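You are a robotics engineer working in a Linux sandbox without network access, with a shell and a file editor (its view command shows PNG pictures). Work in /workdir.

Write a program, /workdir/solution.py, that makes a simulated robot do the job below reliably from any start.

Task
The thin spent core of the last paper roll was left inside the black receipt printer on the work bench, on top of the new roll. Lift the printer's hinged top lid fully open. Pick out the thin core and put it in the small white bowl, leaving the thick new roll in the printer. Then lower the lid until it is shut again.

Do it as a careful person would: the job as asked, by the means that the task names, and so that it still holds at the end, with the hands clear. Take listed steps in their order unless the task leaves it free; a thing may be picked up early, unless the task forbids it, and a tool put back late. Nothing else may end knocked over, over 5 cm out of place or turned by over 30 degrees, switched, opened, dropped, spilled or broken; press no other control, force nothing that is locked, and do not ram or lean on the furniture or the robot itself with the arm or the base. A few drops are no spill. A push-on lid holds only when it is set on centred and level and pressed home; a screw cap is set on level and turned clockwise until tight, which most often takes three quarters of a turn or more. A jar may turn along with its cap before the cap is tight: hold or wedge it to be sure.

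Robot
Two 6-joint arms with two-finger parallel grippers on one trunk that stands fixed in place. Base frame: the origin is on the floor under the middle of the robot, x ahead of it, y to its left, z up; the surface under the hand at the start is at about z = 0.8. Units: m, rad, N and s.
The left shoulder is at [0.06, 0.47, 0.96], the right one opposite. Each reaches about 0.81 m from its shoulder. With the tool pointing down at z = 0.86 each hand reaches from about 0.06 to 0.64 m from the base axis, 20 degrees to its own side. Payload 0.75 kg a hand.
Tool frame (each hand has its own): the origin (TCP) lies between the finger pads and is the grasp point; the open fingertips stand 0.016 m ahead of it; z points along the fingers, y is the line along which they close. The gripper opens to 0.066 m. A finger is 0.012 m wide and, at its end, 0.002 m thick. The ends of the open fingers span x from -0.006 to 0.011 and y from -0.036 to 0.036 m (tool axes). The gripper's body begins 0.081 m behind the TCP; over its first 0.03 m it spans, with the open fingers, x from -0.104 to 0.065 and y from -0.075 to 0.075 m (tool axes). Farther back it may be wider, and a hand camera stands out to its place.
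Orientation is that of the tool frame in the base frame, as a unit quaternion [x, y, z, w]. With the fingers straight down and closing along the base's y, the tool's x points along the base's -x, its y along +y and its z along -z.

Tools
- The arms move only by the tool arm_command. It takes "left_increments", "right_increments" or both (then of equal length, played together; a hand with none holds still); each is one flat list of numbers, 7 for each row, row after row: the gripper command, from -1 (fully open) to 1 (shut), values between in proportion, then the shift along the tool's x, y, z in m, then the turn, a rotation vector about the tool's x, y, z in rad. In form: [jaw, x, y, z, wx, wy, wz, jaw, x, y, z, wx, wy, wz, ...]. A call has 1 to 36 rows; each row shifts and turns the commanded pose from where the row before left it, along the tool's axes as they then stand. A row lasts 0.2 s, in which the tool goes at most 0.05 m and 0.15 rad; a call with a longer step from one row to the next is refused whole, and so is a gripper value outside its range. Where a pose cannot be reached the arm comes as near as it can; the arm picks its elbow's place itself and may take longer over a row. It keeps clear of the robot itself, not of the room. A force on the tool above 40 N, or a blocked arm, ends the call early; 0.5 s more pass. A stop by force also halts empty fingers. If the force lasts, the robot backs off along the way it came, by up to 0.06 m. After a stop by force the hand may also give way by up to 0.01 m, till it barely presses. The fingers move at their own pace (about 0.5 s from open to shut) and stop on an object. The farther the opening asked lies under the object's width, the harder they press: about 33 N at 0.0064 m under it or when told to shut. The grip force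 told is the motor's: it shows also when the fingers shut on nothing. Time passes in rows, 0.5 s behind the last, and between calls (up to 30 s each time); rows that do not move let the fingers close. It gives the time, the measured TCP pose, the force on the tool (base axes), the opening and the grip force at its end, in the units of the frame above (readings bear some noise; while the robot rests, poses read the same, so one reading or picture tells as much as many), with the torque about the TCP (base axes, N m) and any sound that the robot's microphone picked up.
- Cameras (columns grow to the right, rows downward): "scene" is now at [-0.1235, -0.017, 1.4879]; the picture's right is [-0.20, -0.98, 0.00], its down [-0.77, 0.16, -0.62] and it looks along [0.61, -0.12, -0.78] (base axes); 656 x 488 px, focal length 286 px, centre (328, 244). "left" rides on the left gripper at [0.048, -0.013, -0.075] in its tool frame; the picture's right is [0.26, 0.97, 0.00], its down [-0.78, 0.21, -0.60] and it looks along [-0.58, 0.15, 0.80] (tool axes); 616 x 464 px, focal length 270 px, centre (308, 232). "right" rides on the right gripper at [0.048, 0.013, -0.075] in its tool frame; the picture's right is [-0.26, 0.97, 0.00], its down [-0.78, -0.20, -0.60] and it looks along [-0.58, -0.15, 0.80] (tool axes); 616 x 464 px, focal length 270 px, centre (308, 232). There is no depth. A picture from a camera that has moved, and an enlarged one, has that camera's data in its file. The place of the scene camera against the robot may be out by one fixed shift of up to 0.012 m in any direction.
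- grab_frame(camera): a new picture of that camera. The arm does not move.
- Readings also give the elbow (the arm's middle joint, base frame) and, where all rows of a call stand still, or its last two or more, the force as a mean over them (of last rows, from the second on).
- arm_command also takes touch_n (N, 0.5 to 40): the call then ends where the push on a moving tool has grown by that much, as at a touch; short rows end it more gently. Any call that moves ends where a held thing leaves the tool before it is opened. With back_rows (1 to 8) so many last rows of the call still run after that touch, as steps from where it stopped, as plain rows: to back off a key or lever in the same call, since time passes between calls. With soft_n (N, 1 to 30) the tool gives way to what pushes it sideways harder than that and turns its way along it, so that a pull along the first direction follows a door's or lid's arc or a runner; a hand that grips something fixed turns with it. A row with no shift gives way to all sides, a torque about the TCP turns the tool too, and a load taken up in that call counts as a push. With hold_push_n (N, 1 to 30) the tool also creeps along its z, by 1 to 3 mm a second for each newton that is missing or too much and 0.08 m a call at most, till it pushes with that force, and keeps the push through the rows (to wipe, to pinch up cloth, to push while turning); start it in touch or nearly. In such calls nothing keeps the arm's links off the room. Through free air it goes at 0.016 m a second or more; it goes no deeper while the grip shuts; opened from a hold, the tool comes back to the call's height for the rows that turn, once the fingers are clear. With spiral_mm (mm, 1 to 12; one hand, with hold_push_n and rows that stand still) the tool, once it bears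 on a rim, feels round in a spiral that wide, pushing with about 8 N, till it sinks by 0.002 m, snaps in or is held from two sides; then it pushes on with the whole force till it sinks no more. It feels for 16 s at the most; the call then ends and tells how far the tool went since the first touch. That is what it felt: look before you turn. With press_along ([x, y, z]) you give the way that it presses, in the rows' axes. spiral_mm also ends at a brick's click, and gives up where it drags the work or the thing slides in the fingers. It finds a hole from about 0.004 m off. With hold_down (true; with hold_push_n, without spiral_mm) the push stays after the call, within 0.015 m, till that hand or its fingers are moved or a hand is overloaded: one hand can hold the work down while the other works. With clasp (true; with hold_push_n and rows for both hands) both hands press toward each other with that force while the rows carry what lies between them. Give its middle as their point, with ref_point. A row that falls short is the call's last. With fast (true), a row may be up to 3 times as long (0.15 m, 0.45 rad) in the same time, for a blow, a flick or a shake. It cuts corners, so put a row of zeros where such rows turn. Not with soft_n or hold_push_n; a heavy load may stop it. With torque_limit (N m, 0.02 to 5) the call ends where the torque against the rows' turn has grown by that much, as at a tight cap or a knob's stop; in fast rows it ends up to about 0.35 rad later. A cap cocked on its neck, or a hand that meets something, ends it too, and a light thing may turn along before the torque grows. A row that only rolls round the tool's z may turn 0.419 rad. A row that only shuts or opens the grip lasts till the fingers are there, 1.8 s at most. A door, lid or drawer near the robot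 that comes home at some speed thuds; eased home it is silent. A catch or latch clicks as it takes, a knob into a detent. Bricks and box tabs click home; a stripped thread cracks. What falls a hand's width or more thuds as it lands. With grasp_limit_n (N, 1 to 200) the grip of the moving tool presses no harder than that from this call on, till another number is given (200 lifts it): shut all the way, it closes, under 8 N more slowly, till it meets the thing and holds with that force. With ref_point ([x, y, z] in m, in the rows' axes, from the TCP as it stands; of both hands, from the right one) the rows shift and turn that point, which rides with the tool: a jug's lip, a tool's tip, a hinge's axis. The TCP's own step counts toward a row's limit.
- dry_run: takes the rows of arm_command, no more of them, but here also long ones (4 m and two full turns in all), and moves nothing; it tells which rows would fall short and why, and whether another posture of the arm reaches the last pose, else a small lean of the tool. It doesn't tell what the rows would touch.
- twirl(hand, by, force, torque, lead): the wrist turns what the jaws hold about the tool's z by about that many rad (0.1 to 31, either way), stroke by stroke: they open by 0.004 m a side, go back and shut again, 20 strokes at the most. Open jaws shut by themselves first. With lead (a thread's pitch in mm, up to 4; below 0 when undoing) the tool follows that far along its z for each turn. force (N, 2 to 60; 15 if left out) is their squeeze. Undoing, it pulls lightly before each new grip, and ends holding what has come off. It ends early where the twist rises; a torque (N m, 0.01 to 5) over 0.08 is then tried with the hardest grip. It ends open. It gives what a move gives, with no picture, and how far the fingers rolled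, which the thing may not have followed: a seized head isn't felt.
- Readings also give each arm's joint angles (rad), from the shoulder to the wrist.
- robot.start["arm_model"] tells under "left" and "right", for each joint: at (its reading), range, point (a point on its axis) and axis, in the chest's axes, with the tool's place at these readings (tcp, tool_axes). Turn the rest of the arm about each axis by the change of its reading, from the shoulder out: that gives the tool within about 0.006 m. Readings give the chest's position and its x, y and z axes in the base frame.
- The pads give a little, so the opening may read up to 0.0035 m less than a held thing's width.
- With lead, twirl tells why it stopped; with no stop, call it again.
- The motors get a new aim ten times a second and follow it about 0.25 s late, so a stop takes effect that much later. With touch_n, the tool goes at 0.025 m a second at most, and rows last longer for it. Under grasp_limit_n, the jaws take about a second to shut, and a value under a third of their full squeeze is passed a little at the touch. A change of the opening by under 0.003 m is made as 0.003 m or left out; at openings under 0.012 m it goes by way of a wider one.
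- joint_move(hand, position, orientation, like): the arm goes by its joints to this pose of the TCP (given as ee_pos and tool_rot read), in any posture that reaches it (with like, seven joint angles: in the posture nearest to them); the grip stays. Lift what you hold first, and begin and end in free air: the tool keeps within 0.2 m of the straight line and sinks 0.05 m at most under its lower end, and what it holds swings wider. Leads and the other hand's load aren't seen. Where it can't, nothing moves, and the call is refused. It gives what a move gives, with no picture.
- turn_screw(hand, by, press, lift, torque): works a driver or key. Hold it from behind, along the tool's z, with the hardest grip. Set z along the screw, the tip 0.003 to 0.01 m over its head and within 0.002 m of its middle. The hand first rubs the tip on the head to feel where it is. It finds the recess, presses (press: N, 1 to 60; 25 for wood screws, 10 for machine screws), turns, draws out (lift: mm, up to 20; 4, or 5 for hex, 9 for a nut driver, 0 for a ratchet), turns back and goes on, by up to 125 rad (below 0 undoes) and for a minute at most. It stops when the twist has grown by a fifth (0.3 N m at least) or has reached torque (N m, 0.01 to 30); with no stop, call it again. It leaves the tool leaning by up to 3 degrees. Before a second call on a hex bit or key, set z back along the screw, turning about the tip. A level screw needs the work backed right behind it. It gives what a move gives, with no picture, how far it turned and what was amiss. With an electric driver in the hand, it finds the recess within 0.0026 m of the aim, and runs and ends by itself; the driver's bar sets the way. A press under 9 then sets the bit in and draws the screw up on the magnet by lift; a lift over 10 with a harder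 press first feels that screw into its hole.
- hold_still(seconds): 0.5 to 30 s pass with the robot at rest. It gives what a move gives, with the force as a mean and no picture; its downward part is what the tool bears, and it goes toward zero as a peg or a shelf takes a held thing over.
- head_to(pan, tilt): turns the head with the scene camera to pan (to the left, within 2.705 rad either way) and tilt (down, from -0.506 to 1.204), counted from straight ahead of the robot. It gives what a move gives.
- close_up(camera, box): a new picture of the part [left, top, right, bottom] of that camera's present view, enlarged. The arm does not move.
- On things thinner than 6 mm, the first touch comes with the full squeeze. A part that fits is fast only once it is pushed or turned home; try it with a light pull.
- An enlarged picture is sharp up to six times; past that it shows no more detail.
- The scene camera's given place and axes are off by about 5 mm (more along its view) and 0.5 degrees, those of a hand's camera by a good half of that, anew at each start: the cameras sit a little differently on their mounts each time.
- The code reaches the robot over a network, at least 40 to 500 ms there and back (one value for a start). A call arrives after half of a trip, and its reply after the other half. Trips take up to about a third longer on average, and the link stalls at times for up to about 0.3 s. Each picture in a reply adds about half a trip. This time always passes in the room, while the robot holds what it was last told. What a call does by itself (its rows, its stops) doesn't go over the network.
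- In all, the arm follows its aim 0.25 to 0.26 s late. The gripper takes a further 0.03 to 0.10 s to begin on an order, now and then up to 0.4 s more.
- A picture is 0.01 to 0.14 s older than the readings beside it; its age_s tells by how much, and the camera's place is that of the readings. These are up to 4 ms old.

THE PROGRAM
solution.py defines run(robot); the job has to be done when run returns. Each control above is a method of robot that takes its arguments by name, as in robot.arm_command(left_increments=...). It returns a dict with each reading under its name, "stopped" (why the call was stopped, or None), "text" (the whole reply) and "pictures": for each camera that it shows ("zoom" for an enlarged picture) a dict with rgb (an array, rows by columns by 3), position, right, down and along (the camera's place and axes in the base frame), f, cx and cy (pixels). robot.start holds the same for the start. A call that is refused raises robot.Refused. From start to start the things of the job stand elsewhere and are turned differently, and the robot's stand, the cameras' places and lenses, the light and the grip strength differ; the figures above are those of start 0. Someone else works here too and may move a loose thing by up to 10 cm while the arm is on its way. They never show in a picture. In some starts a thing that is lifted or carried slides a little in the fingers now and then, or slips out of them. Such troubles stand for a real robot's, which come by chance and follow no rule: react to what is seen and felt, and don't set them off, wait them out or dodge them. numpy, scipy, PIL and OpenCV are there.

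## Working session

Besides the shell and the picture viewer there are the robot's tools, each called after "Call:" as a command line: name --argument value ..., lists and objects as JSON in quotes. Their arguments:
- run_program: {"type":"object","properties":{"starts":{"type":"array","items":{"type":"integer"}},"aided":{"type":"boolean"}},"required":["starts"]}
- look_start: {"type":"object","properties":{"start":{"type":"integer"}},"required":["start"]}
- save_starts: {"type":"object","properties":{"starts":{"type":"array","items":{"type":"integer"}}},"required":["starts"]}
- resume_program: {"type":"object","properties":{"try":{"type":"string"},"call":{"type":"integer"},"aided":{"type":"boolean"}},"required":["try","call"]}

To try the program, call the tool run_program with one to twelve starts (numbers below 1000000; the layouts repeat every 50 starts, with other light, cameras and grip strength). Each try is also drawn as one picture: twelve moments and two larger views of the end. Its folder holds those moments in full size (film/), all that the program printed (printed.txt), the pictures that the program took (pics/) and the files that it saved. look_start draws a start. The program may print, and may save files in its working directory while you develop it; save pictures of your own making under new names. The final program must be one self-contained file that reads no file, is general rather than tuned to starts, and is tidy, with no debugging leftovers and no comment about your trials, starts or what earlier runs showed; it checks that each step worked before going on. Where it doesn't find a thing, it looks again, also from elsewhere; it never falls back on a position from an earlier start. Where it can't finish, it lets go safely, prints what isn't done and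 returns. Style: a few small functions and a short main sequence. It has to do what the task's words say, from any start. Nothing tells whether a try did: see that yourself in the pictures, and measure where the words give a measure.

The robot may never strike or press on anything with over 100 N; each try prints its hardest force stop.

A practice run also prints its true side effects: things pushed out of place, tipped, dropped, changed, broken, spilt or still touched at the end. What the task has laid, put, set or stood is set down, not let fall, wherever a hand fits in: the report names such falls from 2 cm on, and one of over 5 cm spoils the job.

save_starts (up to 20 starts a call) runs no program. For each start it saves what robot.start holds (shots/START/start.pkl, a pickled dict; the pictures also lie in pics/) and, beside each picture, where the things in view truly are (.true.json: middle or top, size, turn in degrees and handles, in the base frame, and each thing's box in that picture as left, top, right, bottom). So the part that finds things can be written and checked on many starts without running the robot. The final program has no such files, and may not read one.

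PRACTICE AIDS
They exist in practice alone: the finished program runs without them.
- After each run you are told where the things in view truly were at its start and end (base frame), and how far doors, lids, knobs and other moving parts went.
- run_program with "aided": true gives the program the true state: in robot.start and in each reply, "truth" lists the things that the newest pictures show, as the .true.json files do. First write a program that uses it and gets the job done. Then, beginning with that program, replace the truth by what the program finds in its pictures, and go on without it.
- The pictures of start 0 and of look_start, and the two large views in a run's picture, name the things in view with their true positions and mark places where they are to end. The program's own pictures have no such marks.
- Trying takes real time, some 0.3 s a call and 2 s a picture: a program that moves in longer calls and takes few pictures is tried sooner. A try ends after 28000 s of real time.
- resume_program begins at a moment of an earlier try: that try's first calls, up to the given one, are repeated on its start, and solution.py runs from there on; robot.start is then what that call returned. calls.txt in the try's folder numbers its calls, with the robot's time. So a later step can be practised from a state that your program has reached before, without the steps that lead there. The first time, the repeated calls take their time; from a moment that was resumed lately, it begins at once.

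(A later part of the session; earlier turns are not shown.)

View /workdir/runs/023_start152/film.png

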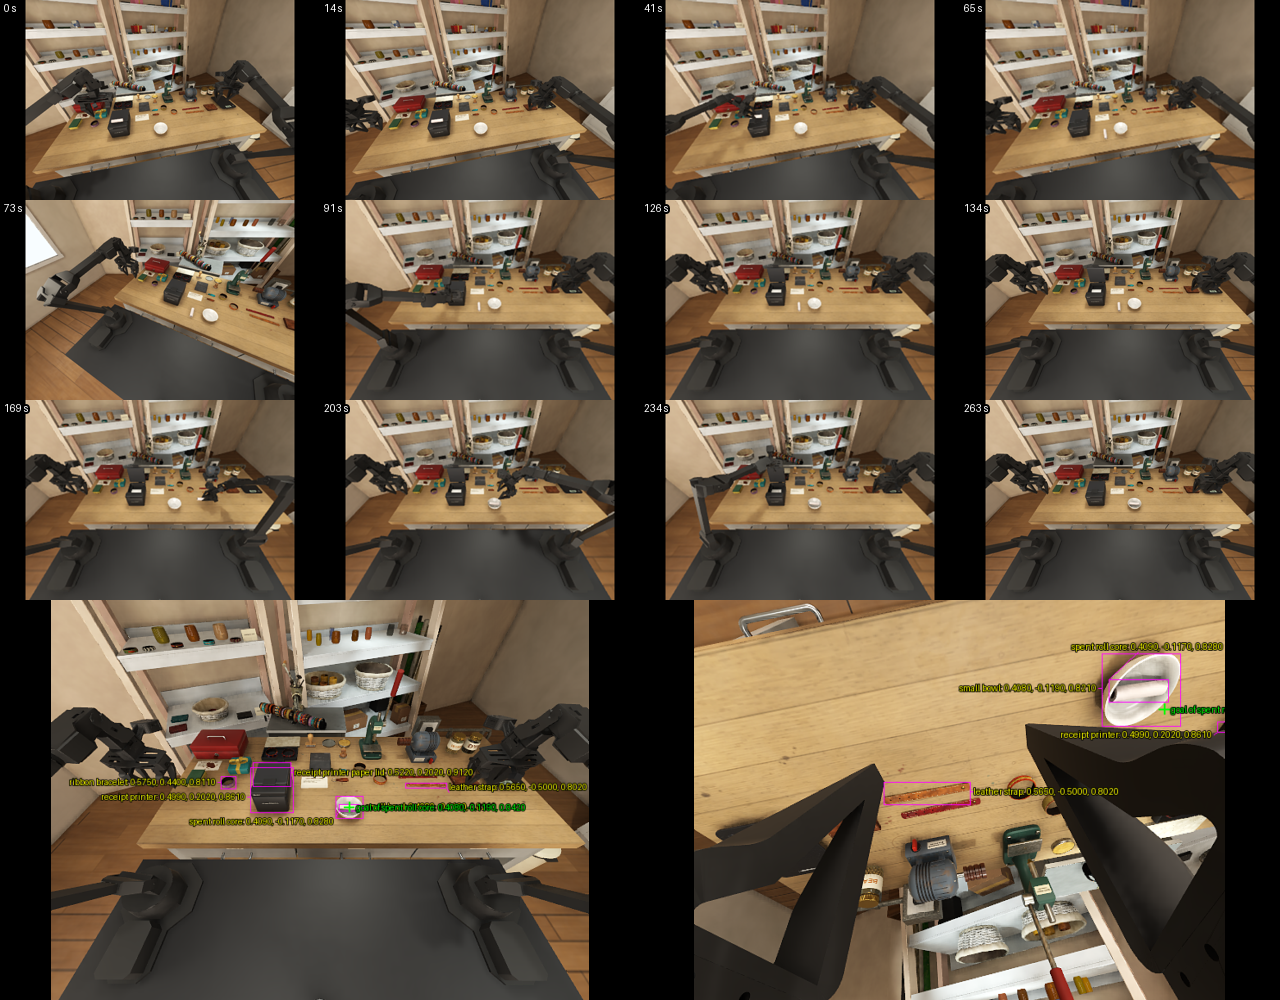

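Call:
run_program --starts '[20,21,22,23,24,25,26,27,28,29]'

```text
start 20: the program ran to its end; ended at 160 s after 113 calls; force stops 0; side effects: none; picture: runs/024_start20/film.png
truly, at the start (base frame, m): receipt printer paper lid middle [0.474, 0.05, 0.912], turned to -0.0 degrees (shut 0.0, open 95.0); spent roll core middle [0.4, 0.05, 0.94], turned -90.0 degrees; small bowl middle [0.355, -0.192, 0.821], turned -14.0 degrees; receipt printer middle [0.45, 0.05, 0.861], turned -90.0 degrees; care card middle [0.535, -0.122, 0.801], turned -90.0 degrees
truly, at the end (base frame, m): receipt printer paper lid middle [0.469, 0.052, 0.912], turned to -0.0 degrees (shut 0.0, open 95.0); spent roll core middle [0.354, -0.191, 0.828], turned -90.0 degrees; small bowl middle [0.355, -0.192, 0.821], turned -14.0 degrees; sponge middle [0.55, 0.45, 0.816]; corded bracelet middle [0.55, -0.44, 0.808], turned -90.0 degrees; ribbon bracelet middle [0.525, 0.29, 0.811], turned -90.0 degrees; leather strap middle [0.515, -0.65, 0.802], turned -92.0 degrees; leather key fob middle [0.55, -0.259, 0.803], turned -90.0 degrees; brown fob rivet middle [0.55, -0.245, 0.81], slid to 0.0 (shut 0.0, open 0.003); leather strap middle [0.57, -0.63, 0.802], turned -90.0 degrees; ribbon bracelet middle [0.625, -0.35, 0.812], turned -90.0 degrees
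truly, parts that move: receipt printer paper lid turns from 0 (shut) to 95 (open) degrees: -0 at the start, -0 to 95 on the way, -0 at the end; brown fob rivet slides from 0 (shut) to 3 (open) mm: 0 at the start, 0 to 0 on the way, 0 at the end; brown fob key ring turns from -120 (shut) to 120 (open) degrees: -0.1 at the start, -0.1 to -0.1 on the way, -0.1 at the end; press ram slides from 0 (shut) to 30 (open) mm: 0 at the start, 0 to 0 on the way, 0 at the end; burnishing wheel turns from 0 (shut) to 360 (open) degrees: -0 at the start, -0 to -0 on the way, -0 at the end; teal fob rivet slides from 0 (shut) to 3 (open) mm: 0 at the start, 0 to 0 on the way, 0 at the end; teal fob key ring turns from -120 (shut) to 120 (open) degrees: -0.1 at the start, -0.1 to -0.1 on the way, -0.1 at the end
Done: the core is in the bowl and the lid is shut.

start 21: the program ran to its end; ended at 231 s after 158 calls; force stops 0; side effects: none; picture: runs/024_start21/film.png
truly, at the start (base frame, m): receipt printer paper lid middle [0.474, 0.15, 0.912], turned to -0.0 degrees (shut 0.0, open 95.0); spent roll core middle [0.4, 0.15, 0.94], turned -90.0 degrees; small bowl middle [0.41, -0.212, 0.821], turned 43.0 degrees; receipt printer middle [0.45, 0.15, 0.861], turned -90.0 degrees; care card middle [0.535, -0.022, 0.801], turned -90.0 degrees
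truly, at the end (base frame, m): receipt printer paper lid middle [0.472, 0.154, 0.912], turned to -0.0 degrees (shut 0.0, open 95.0); spent roll core middle [0.41, -0.21, 0.828], turned 90.0 degrees; small bowl middle [0.41, -0.212, 0.821], turned 43.0 degrees; ribbon bracelet middle [0.525, 0.39, 0.811], turned -90.0 degrees; leather strap middle [0.515, -0.55, 0.802], turned -92.0 degrees; receipt printer middle [0.449, 0.154, 0.861], turned -91.0 degrees; corded bracelet middle [0.55, -0.34, 0.808], turned -90.0 degrees; sponge middle [0.55, 0.55, 0.816]; leather strap middle [0.57, -0.53, 0.802], turned -90.0 degrees
truly, parts that move: receipt printer paper lid turns from 0 (shut) to 95 (open) degrees: -0 at the start, -0 to 95 on the way, -0 at the end; brown fob key ring turns from -120 (shut) to 120 (open) degrees: -0.1 at the start, -0.1 to -0.1 on the way, -0.1 at the end; teal fob key ring turns from -120 (shut) to 120 (open) degrees: -0.1 at the start, -0.1 to -0.1 on the way, -0.1 at the end; tool drawer slides from 0 (shut) to 320 (open) mm: 0 at the start, 0 to 0 on the way, 0 at the end; burnisher switch turns from 0 (shut) to 60 (open) degrees: 0 at the start, 0 to 0 on the way, 0 at the end; burnishing wheel turns from 0 (shut) to 360 (open) degrees: -0 at the start, -0 to -0 on the way, -0 at the end; brown fob rivet slides from 0 (shut) to 3 (open) mm: 0 at the start, 0 to 0 on the way, 0 at the end; teal fob rivet slides from 0 (shut) to 3 (open) mm: 0 at the start, 0 to 0 on the way, 0 at the end
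Done: the core is in the bowl and the lid is shut.

start 22: the program ran to its end; ended at 292 s after 159 calls; force stops 0; side effects: none; picture: runs/024_start22/film.png
truly, at the start (base frame, m): receipt printer paper lid middle [0.524, 0.15, 0.912], turned to -0.0 degrees (shut 0.0, open 95.0); spent roll core middle [0.45, 0.15, 0.94], turned -90.0 degrees; small bowl middle [0.353, -0.008, 0.821], turned 21.0 degrees; receipt printer middle [0.5, 0.15, 0.861], turned -90.0 degrees; leather strap middle [0.565, -0.55, 0.802], turned -92.0 degrees
truly, at the end (base frame, m): receipt printer paper lid middle [0.517, 0.161, 0.912], turned to -0.0 degrees (shut 0.0, open 95.0); spent roll core middle [0.352, -0.007, 0.828], turned 91.0 degrees; small bowl middle [0.353, -0.008, 0.821], turned 20.0 degrees; ribbon bracelet middle [0.575, 0.39, 0.811], turned -90.0 degrees; receipt printer middle [0.493, 0.161, 0.861], turned -91.0 degrees; leather strap middle [0.565, -0.55, 0.802], turned -92.0 degrees; sponge middle [0.6, 0.55, 0.816]; corded bracelet middle [0.6, -0.34, 0.808], turned -90.0 degrees
truly, parts that move: receipt printer paper lid turns from 0 (shut) to 95 (open) degrees: -0 at the start, -0 to 95 on the way, -0 at the end; tag drawer slides from 0 (shut) to 320 (open) mm: 0 at the start, 0 to 0 on the way, 0 at the end; strap drawer slides from 0 (shut) to 320 (open) mm: 0 at the start, 0 to 0 on the way, 0 at the end; brown fob key ring turns from -120 (shut) to 120 (open) degrees: -0.1 at the start, -0.1 to -0.1 on the way, -0.1 at the end; brown fob rivet slides from 0 (shut) to 3 (open) mm: 0 at the start, 0 to 0 on the way, 0 at the end; teal fob key ring turns from -120 (shut) to 120 (open) degrees: -0.1 at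 the start, -0.1 to -0.1 on the way, -0.1 at the end; teal fob rivet slides from 0 (shut) to 3 (open) mm: 0 at the start, 0 to 0 on the way, 0 at the end
Done: the core is in the bowl and the lid is shut.

start 23: the program ran to its end; ended at 254 s after 162 calls; force stops 0; side effects: none; picture: runs/024_start23/film.png
truly, at the start (base frame, m): receipt printer paper lid middle [0.524, 0.2, 0.912], turned to -0.0 degrees (shut 0.0, open 95.0); spent roll core middle [0.45, 0.2, 0.94], turned -90.0 degrees; small bowl middle [0.479, -0.146, 0.821], turned 131.0 degrees; receipt printer middle [0.5, 0.2, 0.861], turned -90.0 degrees; leather strap middle [0.565, -0.5, 0.802], turned -92.0 degrees
truly, at the end (base frame, m): receipt printer paper lid middle [0.519, 0.202, 0.912], turned to -0.0 degrees (shut 0.0, open 95.0); spent roll core middle [0.478, -0.145, 0.828], turned 91.0 degrees; small bowl middle [0.479, -0.146, 0.821], turned 131.0 degrees; receipt printer middle [0.495, 0.202, 0.861], turned -89.0 degrees; ribbon bracelet middle [0.575, 0.44, 0.811], turned -90.0 degrees; leather strap middle [0.565, -0.5, 0.802], turned -92.0 degrees; sponge middle [0.6, 0.6, 0.816]
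truly, parts that move: receipt printer paper lid turns from 0 (shut) to 95 (open) degrees: -0 at the start, -0 to 95 on the way, -0 at the end; tag drawer slides from 0 (shut) to 320 (open) mm: 0 at the start, 0 to 0 on the way, 0 at the end; brown fob key ring turns from -120 (shut) to 120 (open) degrees: -0.1 at the start, -0.1 to -0.1 on the way, -0.1 at the end; strap drawer slides from 0 (shut) to 320 (open) mm: 0 at the start, 0 to 0 on the way, 0 at the end; teal fob key ring turns from -120 (shut) to 120 (open) degrees: -0.1 at the start, -0.1 to -0.1 on the way, -0.1 at the end; teal fob rivet slides from 0 (shut) to 3 (open) mm: 0 at the start, 0 to 0 on the way, 0 at the end; burnishing wheel turns from 0 (shut) to 360 (open) degrees: -0 at the start, -0 to -0 on the way, -0 at the end; burnisher switch turns from 0 (shut) to 60 (open) degrees: 0 at the start, 0 to 0 on the way, 0 at the end
Trying again: the right hand does not see the bowl where it was
Done: the core is in the bowl and the lid is shut.

start 24: the program ran to its end; ended at 256 s after 150 calls; force stops 0; side effects: none; picture: runs/024_start24/film.png
truly, at the start (base frame, m): receipt printer paper lid middle [0.524, 0.15, 0.912], turned to -0.0 degrees (shut 0.0, open 95.0); spent roll core middle [0.45, 0.15, 0.94], turned -90.0 degrees; small bowl middle [0.385, -0.056, 0.821], turned -153.0 degrees; receipt printer middle [0.5, 0.15, 0.861], turned -90.0 degrees
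truly, at the end (base frame, m): receipt printer paper lid middle [0.517, 0.151, 0.912], turned to -0.0 degrees (shut 0.0, open 95.0); spent roll core middle [0.385, -0.056, 0.828], turned 89.0 degrees; small bowl middle [0.385, -0.056, 0.821], turned -153.0 degrees; ribbon bracelet middle [0.575, 0.39, 0.811], turned -90.0 degrees; leather strap middle [0.565, -0.55, 0.802], turned -92.0 degrees; receipt printer middle [0.493, 0.151, 0.861], turned -90.0 degrees; sponge middle [0.6, 0.55, 0.816]; corded bracelet middle [0.6, -0.34, 0.808], turned -90.0 degrees
truly, parts that move: receipt printer paper lid turns from 0 (shut) to 95 (open) degrees: -0 at the start, -0 to 95 on the way, -0 at the end; tag drawer slides from 0 (shut) to 320 (open) mm: 0 at the start, 0 to 0 on the way, 0 at the end; teal fob key ring turns from -120 (shut) to 120 (open) degrees: -0.1 at the start, -0.1 to -0.1 on the way, -0.1 at the end; brown fob key ring turns from -120 (shut) to 120 (open) degrees: -0.1 at the start, -0.1 to -0.1 on the way, -0.1 at the end; strap drawer slides from 0 (shut) to 320 (open) mm: 0 at the start, 0 to 0 on the way, 0 at the end; teal fob rivet slides from 0 (shut) to 3 (open) mm: 0 at the start, 0 to 0 on the way, 0 at the end; press ram slides from 0 (shut) to 30 (open) mm: 0 at the start, 0 to 0 on the way, 0 at the end; burnishing wheel turns from 0 (shut) to 360 (open) degrees: -0 at the start, -0 to -0 on the way, -0 at the end
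Done: the core is in the bowl and the lid is shut.

start 25: the program ran to its end; ended at 182 s after 121 calls; force stops 0; side effects: none; picture: runs/024_start25/film.png
truly, at the start (base frame, m): receipt printer paper lid middle [0.474, 0.15, 0.912], turned to -0.0 degrees (shut 0.0, open 95.0); spent roll core middle [0.4, 0.15, 0.94], turned -90.0 degrees; small bowl middle [0.374, -0.203, 0.821], turned -128.0 degrees; receipt printer middle [0.45, 0.15, 0.861], turned -90.0 degrees; leather strap middle [0.515, -0.55, 0.802], turned -92.0 degrees; corded bracelet middle [0.55, -0.34, 0.808], turned -90.0 degrees
truly, at the end (base frame, m): receipt printer paper lid middle [0.468, 0.152, 0.912], turned to -0.0 degrees (shut 0.0, open 95.0); spent roll core middle [0.377, -0.203, 0.828], turned -92.0 degrees; small bowl middle [0.374, -0.203, 0.821], turned -128.0 degrees; ribbon bracelet middle [0.525, 0.39, 0.811], turned -90.0 degrees; leather strap middle [0.515, -0.55, 0.802], turned -92.0 degrees; corded bracelet middle [0.55, -0.34, 0.808], turned -90.0 degrees; receipt printer middle [0.444, 0.152, 0.861], turned -90.0 degrees; sponge middle [0.55, 0.55, 0.816]; leather strap middle [0.57, -0.53, 0.802], turned -90.0 degrees; box lid middle [0.642, 0.36, 0.832], turned -86.0 degrees
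truly, parts that move: receipt printer paper lid turns from 0 (shut) to 95 (open) degrees: -0 at the start, -0 to 95 on the way, -0 at the end; tool drawer slides from 0 (shut) to 320 (open) mm: 0 at the start, 0 to 0 on the way, 0 at the end; burnisher switch turns from 0 (shut) to 60 (open) degrees: 0 at the start, 0 to 0 on the way, 0 at the end; burnishing wheel turns from 0 (shut) to 360 (open) degrees: -0 at the start, -0 to -0 on the way, -0 at the end; brown fob rivet slides from 0 (shut) to 3 (open) mm: 0 at the start, 0 to 0 on the way, 0 at the end; brown fob key ring turns from -120 (shut) to 120 (open) degrees: -0.1 at the start, -0.1 to -0.1 on the way, -0.1 at the end; teal fob rivet slides from 0 (shut) to 3 (open) mm: 0 at the start, 0 to 0 on the way, 0 at the end; teal fob key ring turns from -120 (shut) to 120 (open) degrees: -0.1 at the start, -0.1 to -0.1 on the way, -0.1 at the end
Done: the core is in the bowl and the lid is shut.

start 26: the program ran to its end; ended at 157 s after 111 calls; force stops 0; side effects: none; picture: runs/024_start26/film.png
truly, at the start (base frame, m): receipt printer paper lid middle [0.474, 0.15, 0.912], turned to -0.0 degrees (shut 0.0, open 95.0); spent roll core middle [0.4, 0.15, 0.94], turned -90.0 degrees; small bowl middle [0.425, -0.197, 0.821], turned 126.0 degrees; receipt printer middle [0.45, 0.15, 0.861], turned -90.0 degrees; care card middle [0.535, -0.022, 0.801], turned -90.0 degrees
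truly, at the end (base frame, m): receipt printer paper lid middle [0.471, 0.157, 0.912], turned to -0.0 degrees (shut 0.0, open 95.0); spent roll core middle [0.424, -0.198, 0.828], turned -85.0 degrees; small bowl middle [0.425, -0.197, 0.821], turned 126.0 degrees; ribbon bracelet middle [0.525, 0.39, 0.811], turned -90.0 degrees; sponge middle [0.55, 0.55, 0.816]; leather strap middle [0.515, -0.55, 0.802], turned -92.0 degrees; receipt printer middle [0.447, 0.157, 0.861], turned -90.0 degrees; corded bracelet middle [0.55, -0.34, 0.808], turned -90.0 degrees; leather strap middle [0.57, -0.53, 0.802], turned -90.0 degrees; box lid middle [0.642, 0.36, 0.832], turned -86.0 degrees
truly, parts that move: receipt printer paper lid turns from 0 (shut) to 95 (open) degrees: -0 at the start, -0 to 95 on the way, -0 at the end; tool drawer slides from 0 (shut) to 320 (open) mm: 0 at the start, 0 to 0 on the way, 0 at the end; burnisher switch turns from 0 (shut) to 60 (open) degrees: 0 at the start, 0 to 0 on the way, 0 at the end; burnishing wheel turns from 0 (shut) to 360 (open) degrees: -0 at the start, -0 to -0 on the way, -0 at the end; brown fob rivet slides from 0 (shut) to 3 (open) mm: 0 at the start, 0 to 0 on the way, 0 at the end; brown fob key ring turns from -120 (shut) to 120 (open) degrees: -0.1 at the start, -0.1 to -0.1 on the way, -0.1 at the end; teal fob rivet slides from 0 (shut) to 3 (open) mm: 0 at the start, 0 to 0 on the way, 0 at the end; teal fob key ring turns from -120 (shut) to 120 (open) degrees: -0.1 at the start, -0.1 to -0.1 on the way, -0.1 at the end
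Done: the core is in the bowl and the lid is shut.

start 27: the program ran to its end; ended at 161 s after 116 calls; force stops 0; side effects: none; picture: runs/024_start27/film.png
truly, at the start (base frame, m): receipt printer paper lid middle [0.474, 0.1, 0.912], turned to -0.0 degrees (shut 0.0, open 95.0); spent roll core middle [0.4, 0.1, 0.94], turned -90.0 degrees; small bowl middle [0.42, -0.241, 0.821], turned 174.0 degrees; receipt printer middle [0.45, 0.1, 0.861], turned -90.0 degrees; care card middle [0.535, -0.072, 0.801], turned -90.0 degrees
truly, at the end (base frame, m): receipt printer paper lid middle [0.469, 0.106, 0.912], turned to -0.0 degrees (shut 0.0, open 95.0); spent roll core middle [0.417, -0.24, 0.828], turned -85.0 degrees; small bowl middle [0.42, -0.241, 0.821], turned 174.0 degrees; ribbon bracelet middle [0.525, 0.34, 0.811], turned -90.0 degrees; corded bracelet middle [0.55, -0.39, 0.808], turned -90.0 degrees; sponge middle [0.55, 0.5, 0.816]; leather strap middle [0.515, -0.6, 0.802], turned -92.0 degrees; leather strap middle [0.57, -0.58, 0.802], turned -90.0 degrees; receipt printer middle [0.446, 0.107, 0.861], turned -91.0 degrees; press lever middle [0.749, -0.414, 1.098], turned to -0.0 degrees (shut 0.0, open 63.0)
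truly, parts that move: receipt printer paper lid turns from 0 (shut) to 95 (open) degrees: -0 at the start, -0 to 95 on the way, -0 at the end; tool drawer slides from 0 (shut) to 320 (open) mm: 0 at the start, 0 to 0 on the way, 0 at the end; burnisher switch turns from 0 (shut) to 60 (open) degrees: 0 at the start, 0 to 0 on the way, 0 at the end; burnishing wheel turns from 0 (shut) to 360 (open) degrees: -0 at the start, -0 to -0 on the way, -0 at the end; press ram slides from 0 (shut) to 30 (open) mm: 0 at the start, 0 to 0 on the way, 0 at the end; brown fob rivet slides from 0 (shut) to 3 (open) mm: 0 at the start, 0 to 0 on the way, 0 at the end; brown fob key ring turns from -120 (shut) to 120 (open) degrees: -0.1 at the start, -0.1 to -0.1 on the way, -0.1 at the end; teal fob rivet slides from 0 (shut) to 3 (open) mm: 0 at the start, 0 to 0 on the way, 0 at the end
Done: the core is in the bowl and the lid is shut.

start 28: the program ran to its end; ended at 298 s after 177 calls; force stops 0; side effects: none; picture: runs/024_start28/film.png
truly, at the start (base frame, m): receipt printer paper lid middle [0.474, 0.2, 0.912], turned to -0.0 degrees (shut 0.0, open 95.0); spent roll core middle [0.4, 0.2, 0.94], turned -90.0 degrees; small bowl middle [0.383, -0.194, 0.821], turned 64.0 degrees; receipt printer middle [0.45, 0.2, 0.861], turned -90.0 degrees; leather strap middle [0.515, -0.5, 0.802], turned -92.0 degrees; leather strap middle [0.57, -0.48, 0.802], turned -90.0 degrees
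truly, at the end (base frame, m): receipt printer paper lid middle [0.469, 0.201, 0.912], turned to -0.0 degrees (shut 0.0, open 95.0); spent roll core middle [0.384, -0.194, 0.828], turned 89.0 degrees; small bowl middle [0.383, -0.194, 0.821], turned 64.0 degrees; ribbon bracelet middle [0.525, 0.44, 0.811], turned -90.0 degrees; receipt printer middle [0.445, 0.201, 0.861], turned -91.0 degrees; leather strap middle [0.515, -0.5, 0.802], turned -92.0 degrees; sponge middle [0.55, 0.6, 0.816]; leather strap middle [0.57, -0.48, 0.802], turned -90.0 degrees; corded bracelet middle [0.55, -0.29, 0.808], turned -90.0 degrees; box lid middle [0.642, 0.41, 0.832], turned -86.0 degrees
truly, parts that move: receipt printer paper lid turns from 0 (shut) to 95 (open) degrees: -0 at the start, -0 to 95 on the way, -0 at the end; brown fob key ring turns from -120 (shut) to 120 (open) degrees: -0.1 at the start, -0.1 to -0.1 on the way, -0.1 at the end; teal fob key ring turns from -120 (shut) to 120 (open) degrees: -0.1 at the start, -0.1 to -0.1 on the way, -0.1 at the end; brown fob rivet slides from 0 (shut) to 3 (open) mm: 0 at the start, 0 to 0 on the way, 0 at the end; tool drawer slides from 0 (shut) to 320 (open) mm: 0 at the start, 0 to 0 on the way, 0 at the end; burnisher switch turns from 0 (shut) to 60 (open) degrees: 0 at the start, 0 to 0 on the way, 0 at the end; burnishing wheel turns from 0 (shut) to 360 (open) degrees: -0 at the start, -0 to -0 on the way, -0 at the end; press ram slides from 0 (shut) to 30 (open) mm: 0 at the start, 0 to 0 on the way, 0 at the end
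Trying again: the right hand does not see the core where it was
Done: the core is in the bowl and the lid is shut.

start 29: the program ran to its end; ended at 236 s after 172 calls; force stops 0; side effects: none; picture: runs/024_start29/film.png
truly, at the start (base frame, m): receipt printer paper lid middle [0.474, 0.2, 0.912], turned to -0.0 degrees (shut 0.0, open 95.0); spent roll core middle [0.4, 0.2, 0.94], turned -90.0 degrees; small bowl middle [0.447, -0.106, 0.821], turned 81.0 degrees; receipt printer middle [0.45, 0.2, 0.861], turned -90.0 degrees; leather strap middle [0.515, -0.5, 0.802], turned -92.0 degrees; ribbon bracelet middle [0.525, 0.44, 0.811], turned -90.0 degrees; receipt printer cord middle [0.59, 0.176, 0.836]; leather strap middle [0.57, -0.48, 0.802], turned -90.0 degrees
truly, at the end (base frame, m): receipt printer paper lid middle [0.472, 0.203, 0.912], turned to -0.0 degrees (shut 0.0, open 95.0); spent roll core middle [0.446, -0.105, 0.828], turned 91.0 degrees; small bowl middle [0.447, -0.106, 0.821], turned 81.0 degrees; ribbon bracelet middle [0.525, 0.44, 0.811], turned -90.0 degrees; receipt printer middle [0.449, 0.203, 0.861], turned -91.0 degrees; leather strap middle [0.515, -0.5, 0.802], turned -92.0 degrees; sponge middle [0.55, 0.6, 0.816]; leather strap middle [0.57, -0.48, 0.802], turned -90.0 degrees; corded bracelet middle [0.55, -0.29, 0.808], turned -90.0 degrees; box lid middle [0.642, 0.41, 0.832], turned -86.0 degrees
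truly, parts that move: receipt printer paper lid turns from 0 (shut) to 95 (open) degrees: -0 at the start, -0 to 95 on the way, -0 at the end; brown fob key ring turns from -120 (shut) to 120 (open) degrees: -0.1 at the start, -0.1 to -0.1 on the way, -0.1 at the end; teal fob key ring turns from -120 (shut) to 120 (open) degrees: -0.1 at the start, -0.1 to -0.1 on the way, -0.1 at the end; brown fob rivet slides from 0 (shut) to 3 (open) mm: 0 at the start, 0 to 0 on the way, 0 at the end; tool drawer slides from 0 (shut) to 320 (open) mm: 0 at the start, 0 to 0 on the way, 0 at the end; burnisher switch turns from 0 (shut) to 60 (open) degrees: 0 at the start, 0 to 0 on the way, 0 at the end; teal fob rivet slides from 0 (shut) to 3 (open) mm: 0 at the start, 0 to 0 on the way, 0 at the end; press ram slides from 0 (shut) to 30 (open) mm: 0 at the start, 0 to 0 on the way, 0 at the end
Done: the core is in the bowl and the lid is shut.
```

View /workdir/runs/024_start23/film.png

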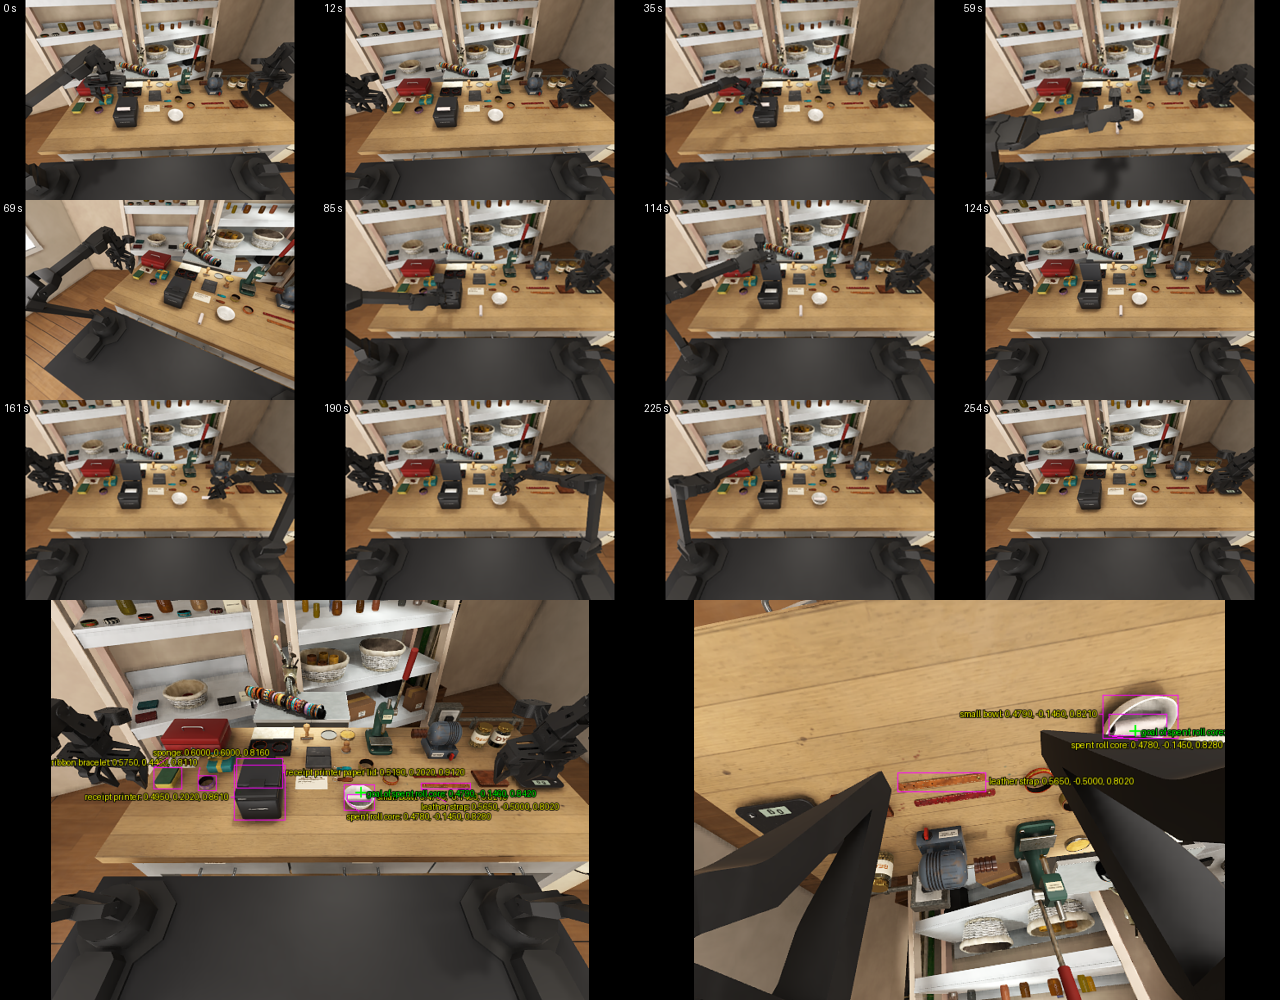

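View /workdir/runs/024_start28/film.png

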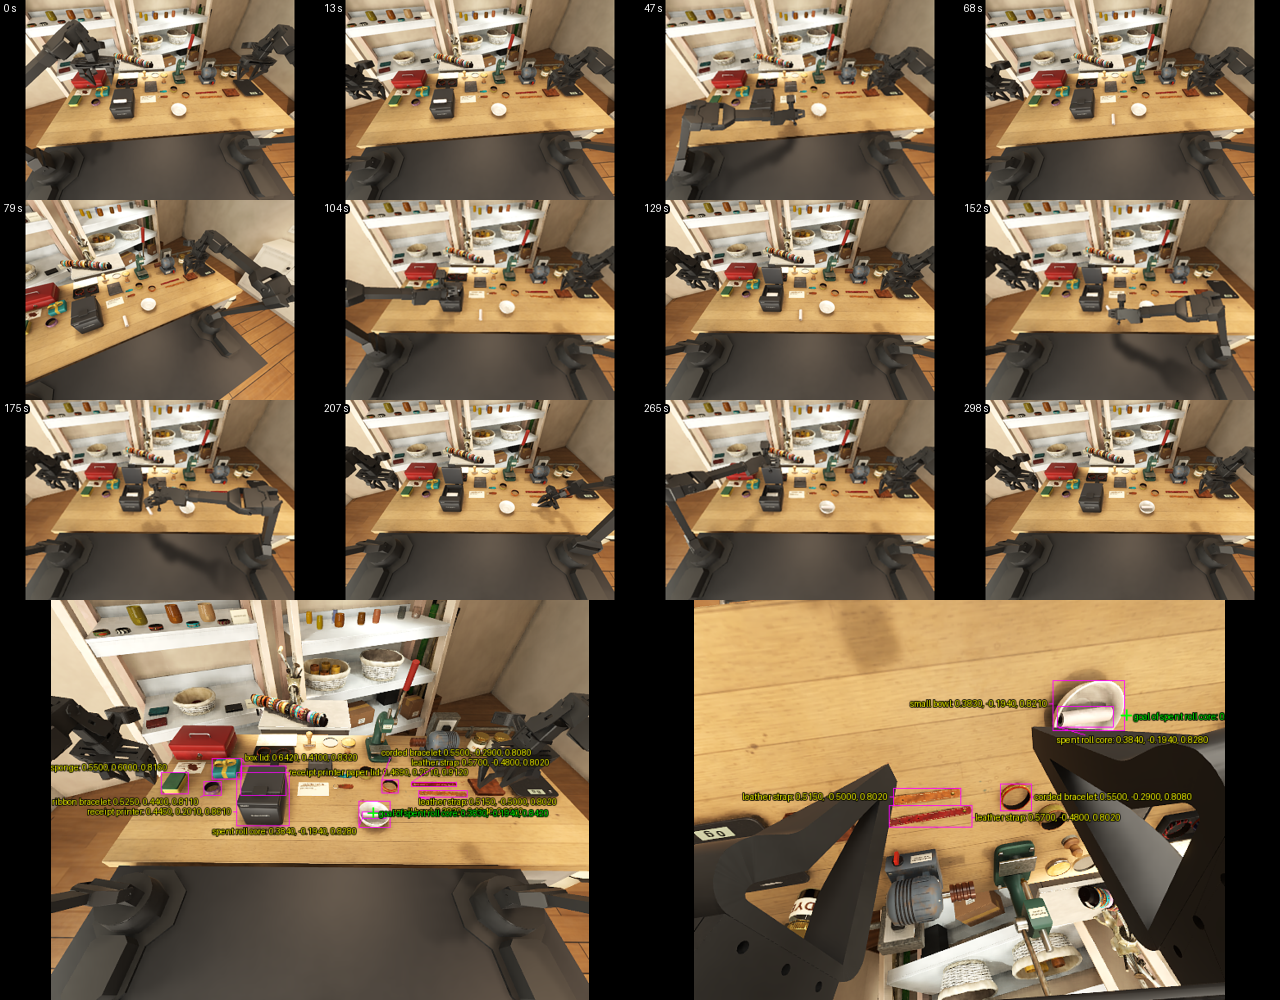

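```bash
cd /workdir; ls runs/024_start23 runs/024_start23/pics | head -80; cut -c1-110 runs/024_start23/calls.txt | sed -n 85,135p
```

```text
runs/024_start23:
calls.txt
film
film.png
pics
printed.txt
solution.py

runs/024_start23/pics:
000_left.json
000_left.png
000_right.json
000_right.png
000_scene.json
000_scene.png
003_left.json
003_left.png
007_right.json
007_right.png
008_scene.json
008_scene.png
009_zoom.json
009_zoom.png
010_scene.json
010_scene.png
011_zoom.json
011_zoom.png
012_scene.json
012_scene.png
013_zoom.json
013_zoom.png
017_left.json
017_left.png
019_left.json
019_left.png
022_left.json
022_left.png
029_left.json
029_left.png
048_left.json
048_left.png
049_scene.json
049_scene.png
050_zoom.json
050_zoom.png
051_scene.json
051_scene.png
052_zoom.json
052_zoom.png
053_scene.json
053_scene.png
055_scene.json
055_scene.png
057_scene.json
057_scene.png
058_zoom.json
058_zoom.png
060_scene.json
060_scene.png
063_left.json
063_left.png
068_left.json
068_left.png
088_left.json
088_left.png
089_scene.json
089_scene.png
090_zoom.json
090_zoom.png
091_scene.json
091_scene.png
092_zoom.json
092_zoom.png
093_zoom.json
093_zoom.png
094_scene.json
094_scene.png
095_zoom.json
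095_zoom.png
096_scene.json
85 134.4 s grab_frame
86 136.2 s arm_command
87 137.6 s arm_command
88 137.9 s grab_frame
89 140.5 s arm_command
90 140.8 s grab_frame
91 143.3 s arm_command
92 143.5 s grab_frame
93 145.8 s arm_command
94 148.6 s arm_command
95 149.5 s arm_command
96 151.7 s arm_command
97 153.5 s arm_command
98 154.5 s arm_command
99 154.8 s grab_frame
100 156.0 s arm_command
101 161.2 s arm_command
102 162.2 s arm_command
103 162.4 s grab_frame
104 163.0 s close_up
105 164.3 s arm_command
106 167.7 s arm_command
107 168.7 s arm_command
108 168.9 s grab_frame
109 171.4 s arm_command
110 171.7 s grab_frame
111 173.8 s arm_command
112 177.4 s arm_command
113 178.4 s arm_command
114 178.7 s grab_frame
115 179.2 s close_up
116 180.4 s arm_command
117 184.1 s arm_command
118 185.1 s arm_command
119 185.3 s grab_frame
120 187.7 s arm_command
121 187.9 s grab_frame
122 190.0 s arm_command
123 191.0 s arm_command
124 191.3 s grab_frame
125 192.8 s arm_command
126 193.0 s grab_frame
127 194.5 s arm_command
128 195.4 s arm_command
129 197.6 s arm_command
130 199.4 s arm_command
131 201.6 s arm_command
132 203.0 s arm_command
133 206.4 s arm_command
134 209.7 s arm_command
135 209.9 s grab_frame
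```

```bash
cd /workdir && ls runs/024_start23/pics/*right.png | tr '\n' ' '; python3 - <<'E'
import glob
from PIL import Image, ImageDraw
fs=sorted(glob.glob('runs/024_start23/pics/*right.png'))[-9:]
W=Image.new('RGB',(616*3//1,464*3))
for i,f in enumerate(fs):
    im=Image.open(f).convert('RGB'); ImageDraw.Draw(im).text((5,5),f[-13:],fill=(255,0,0)); W.paste(im,((i%3)*616,(i//3)*464))
W.resize((1386,1044)).save('v/r23.png')
E
```

```text
runs/024_start23/pics/000_right.png runs/024_start23/pics/007_right.png runs/024_start23/pics/101_right.png runs/024_start23/pics/104_right.png runs/024_start23/pics/107_right.png runs/024_start23/pics/109_right.png runs/024_start23/pics/117_right.png runs/024_start23/pics/127_right.png runs/024_start23/pics/130_right.png runs/024_start23/pics/139_right.png runs/024_start23/pics/141_right.png runs/024_start23/pics/145_right.png runs/024_start23/pics/147_right.png runs/024_start23/pics/157_right.png 
```

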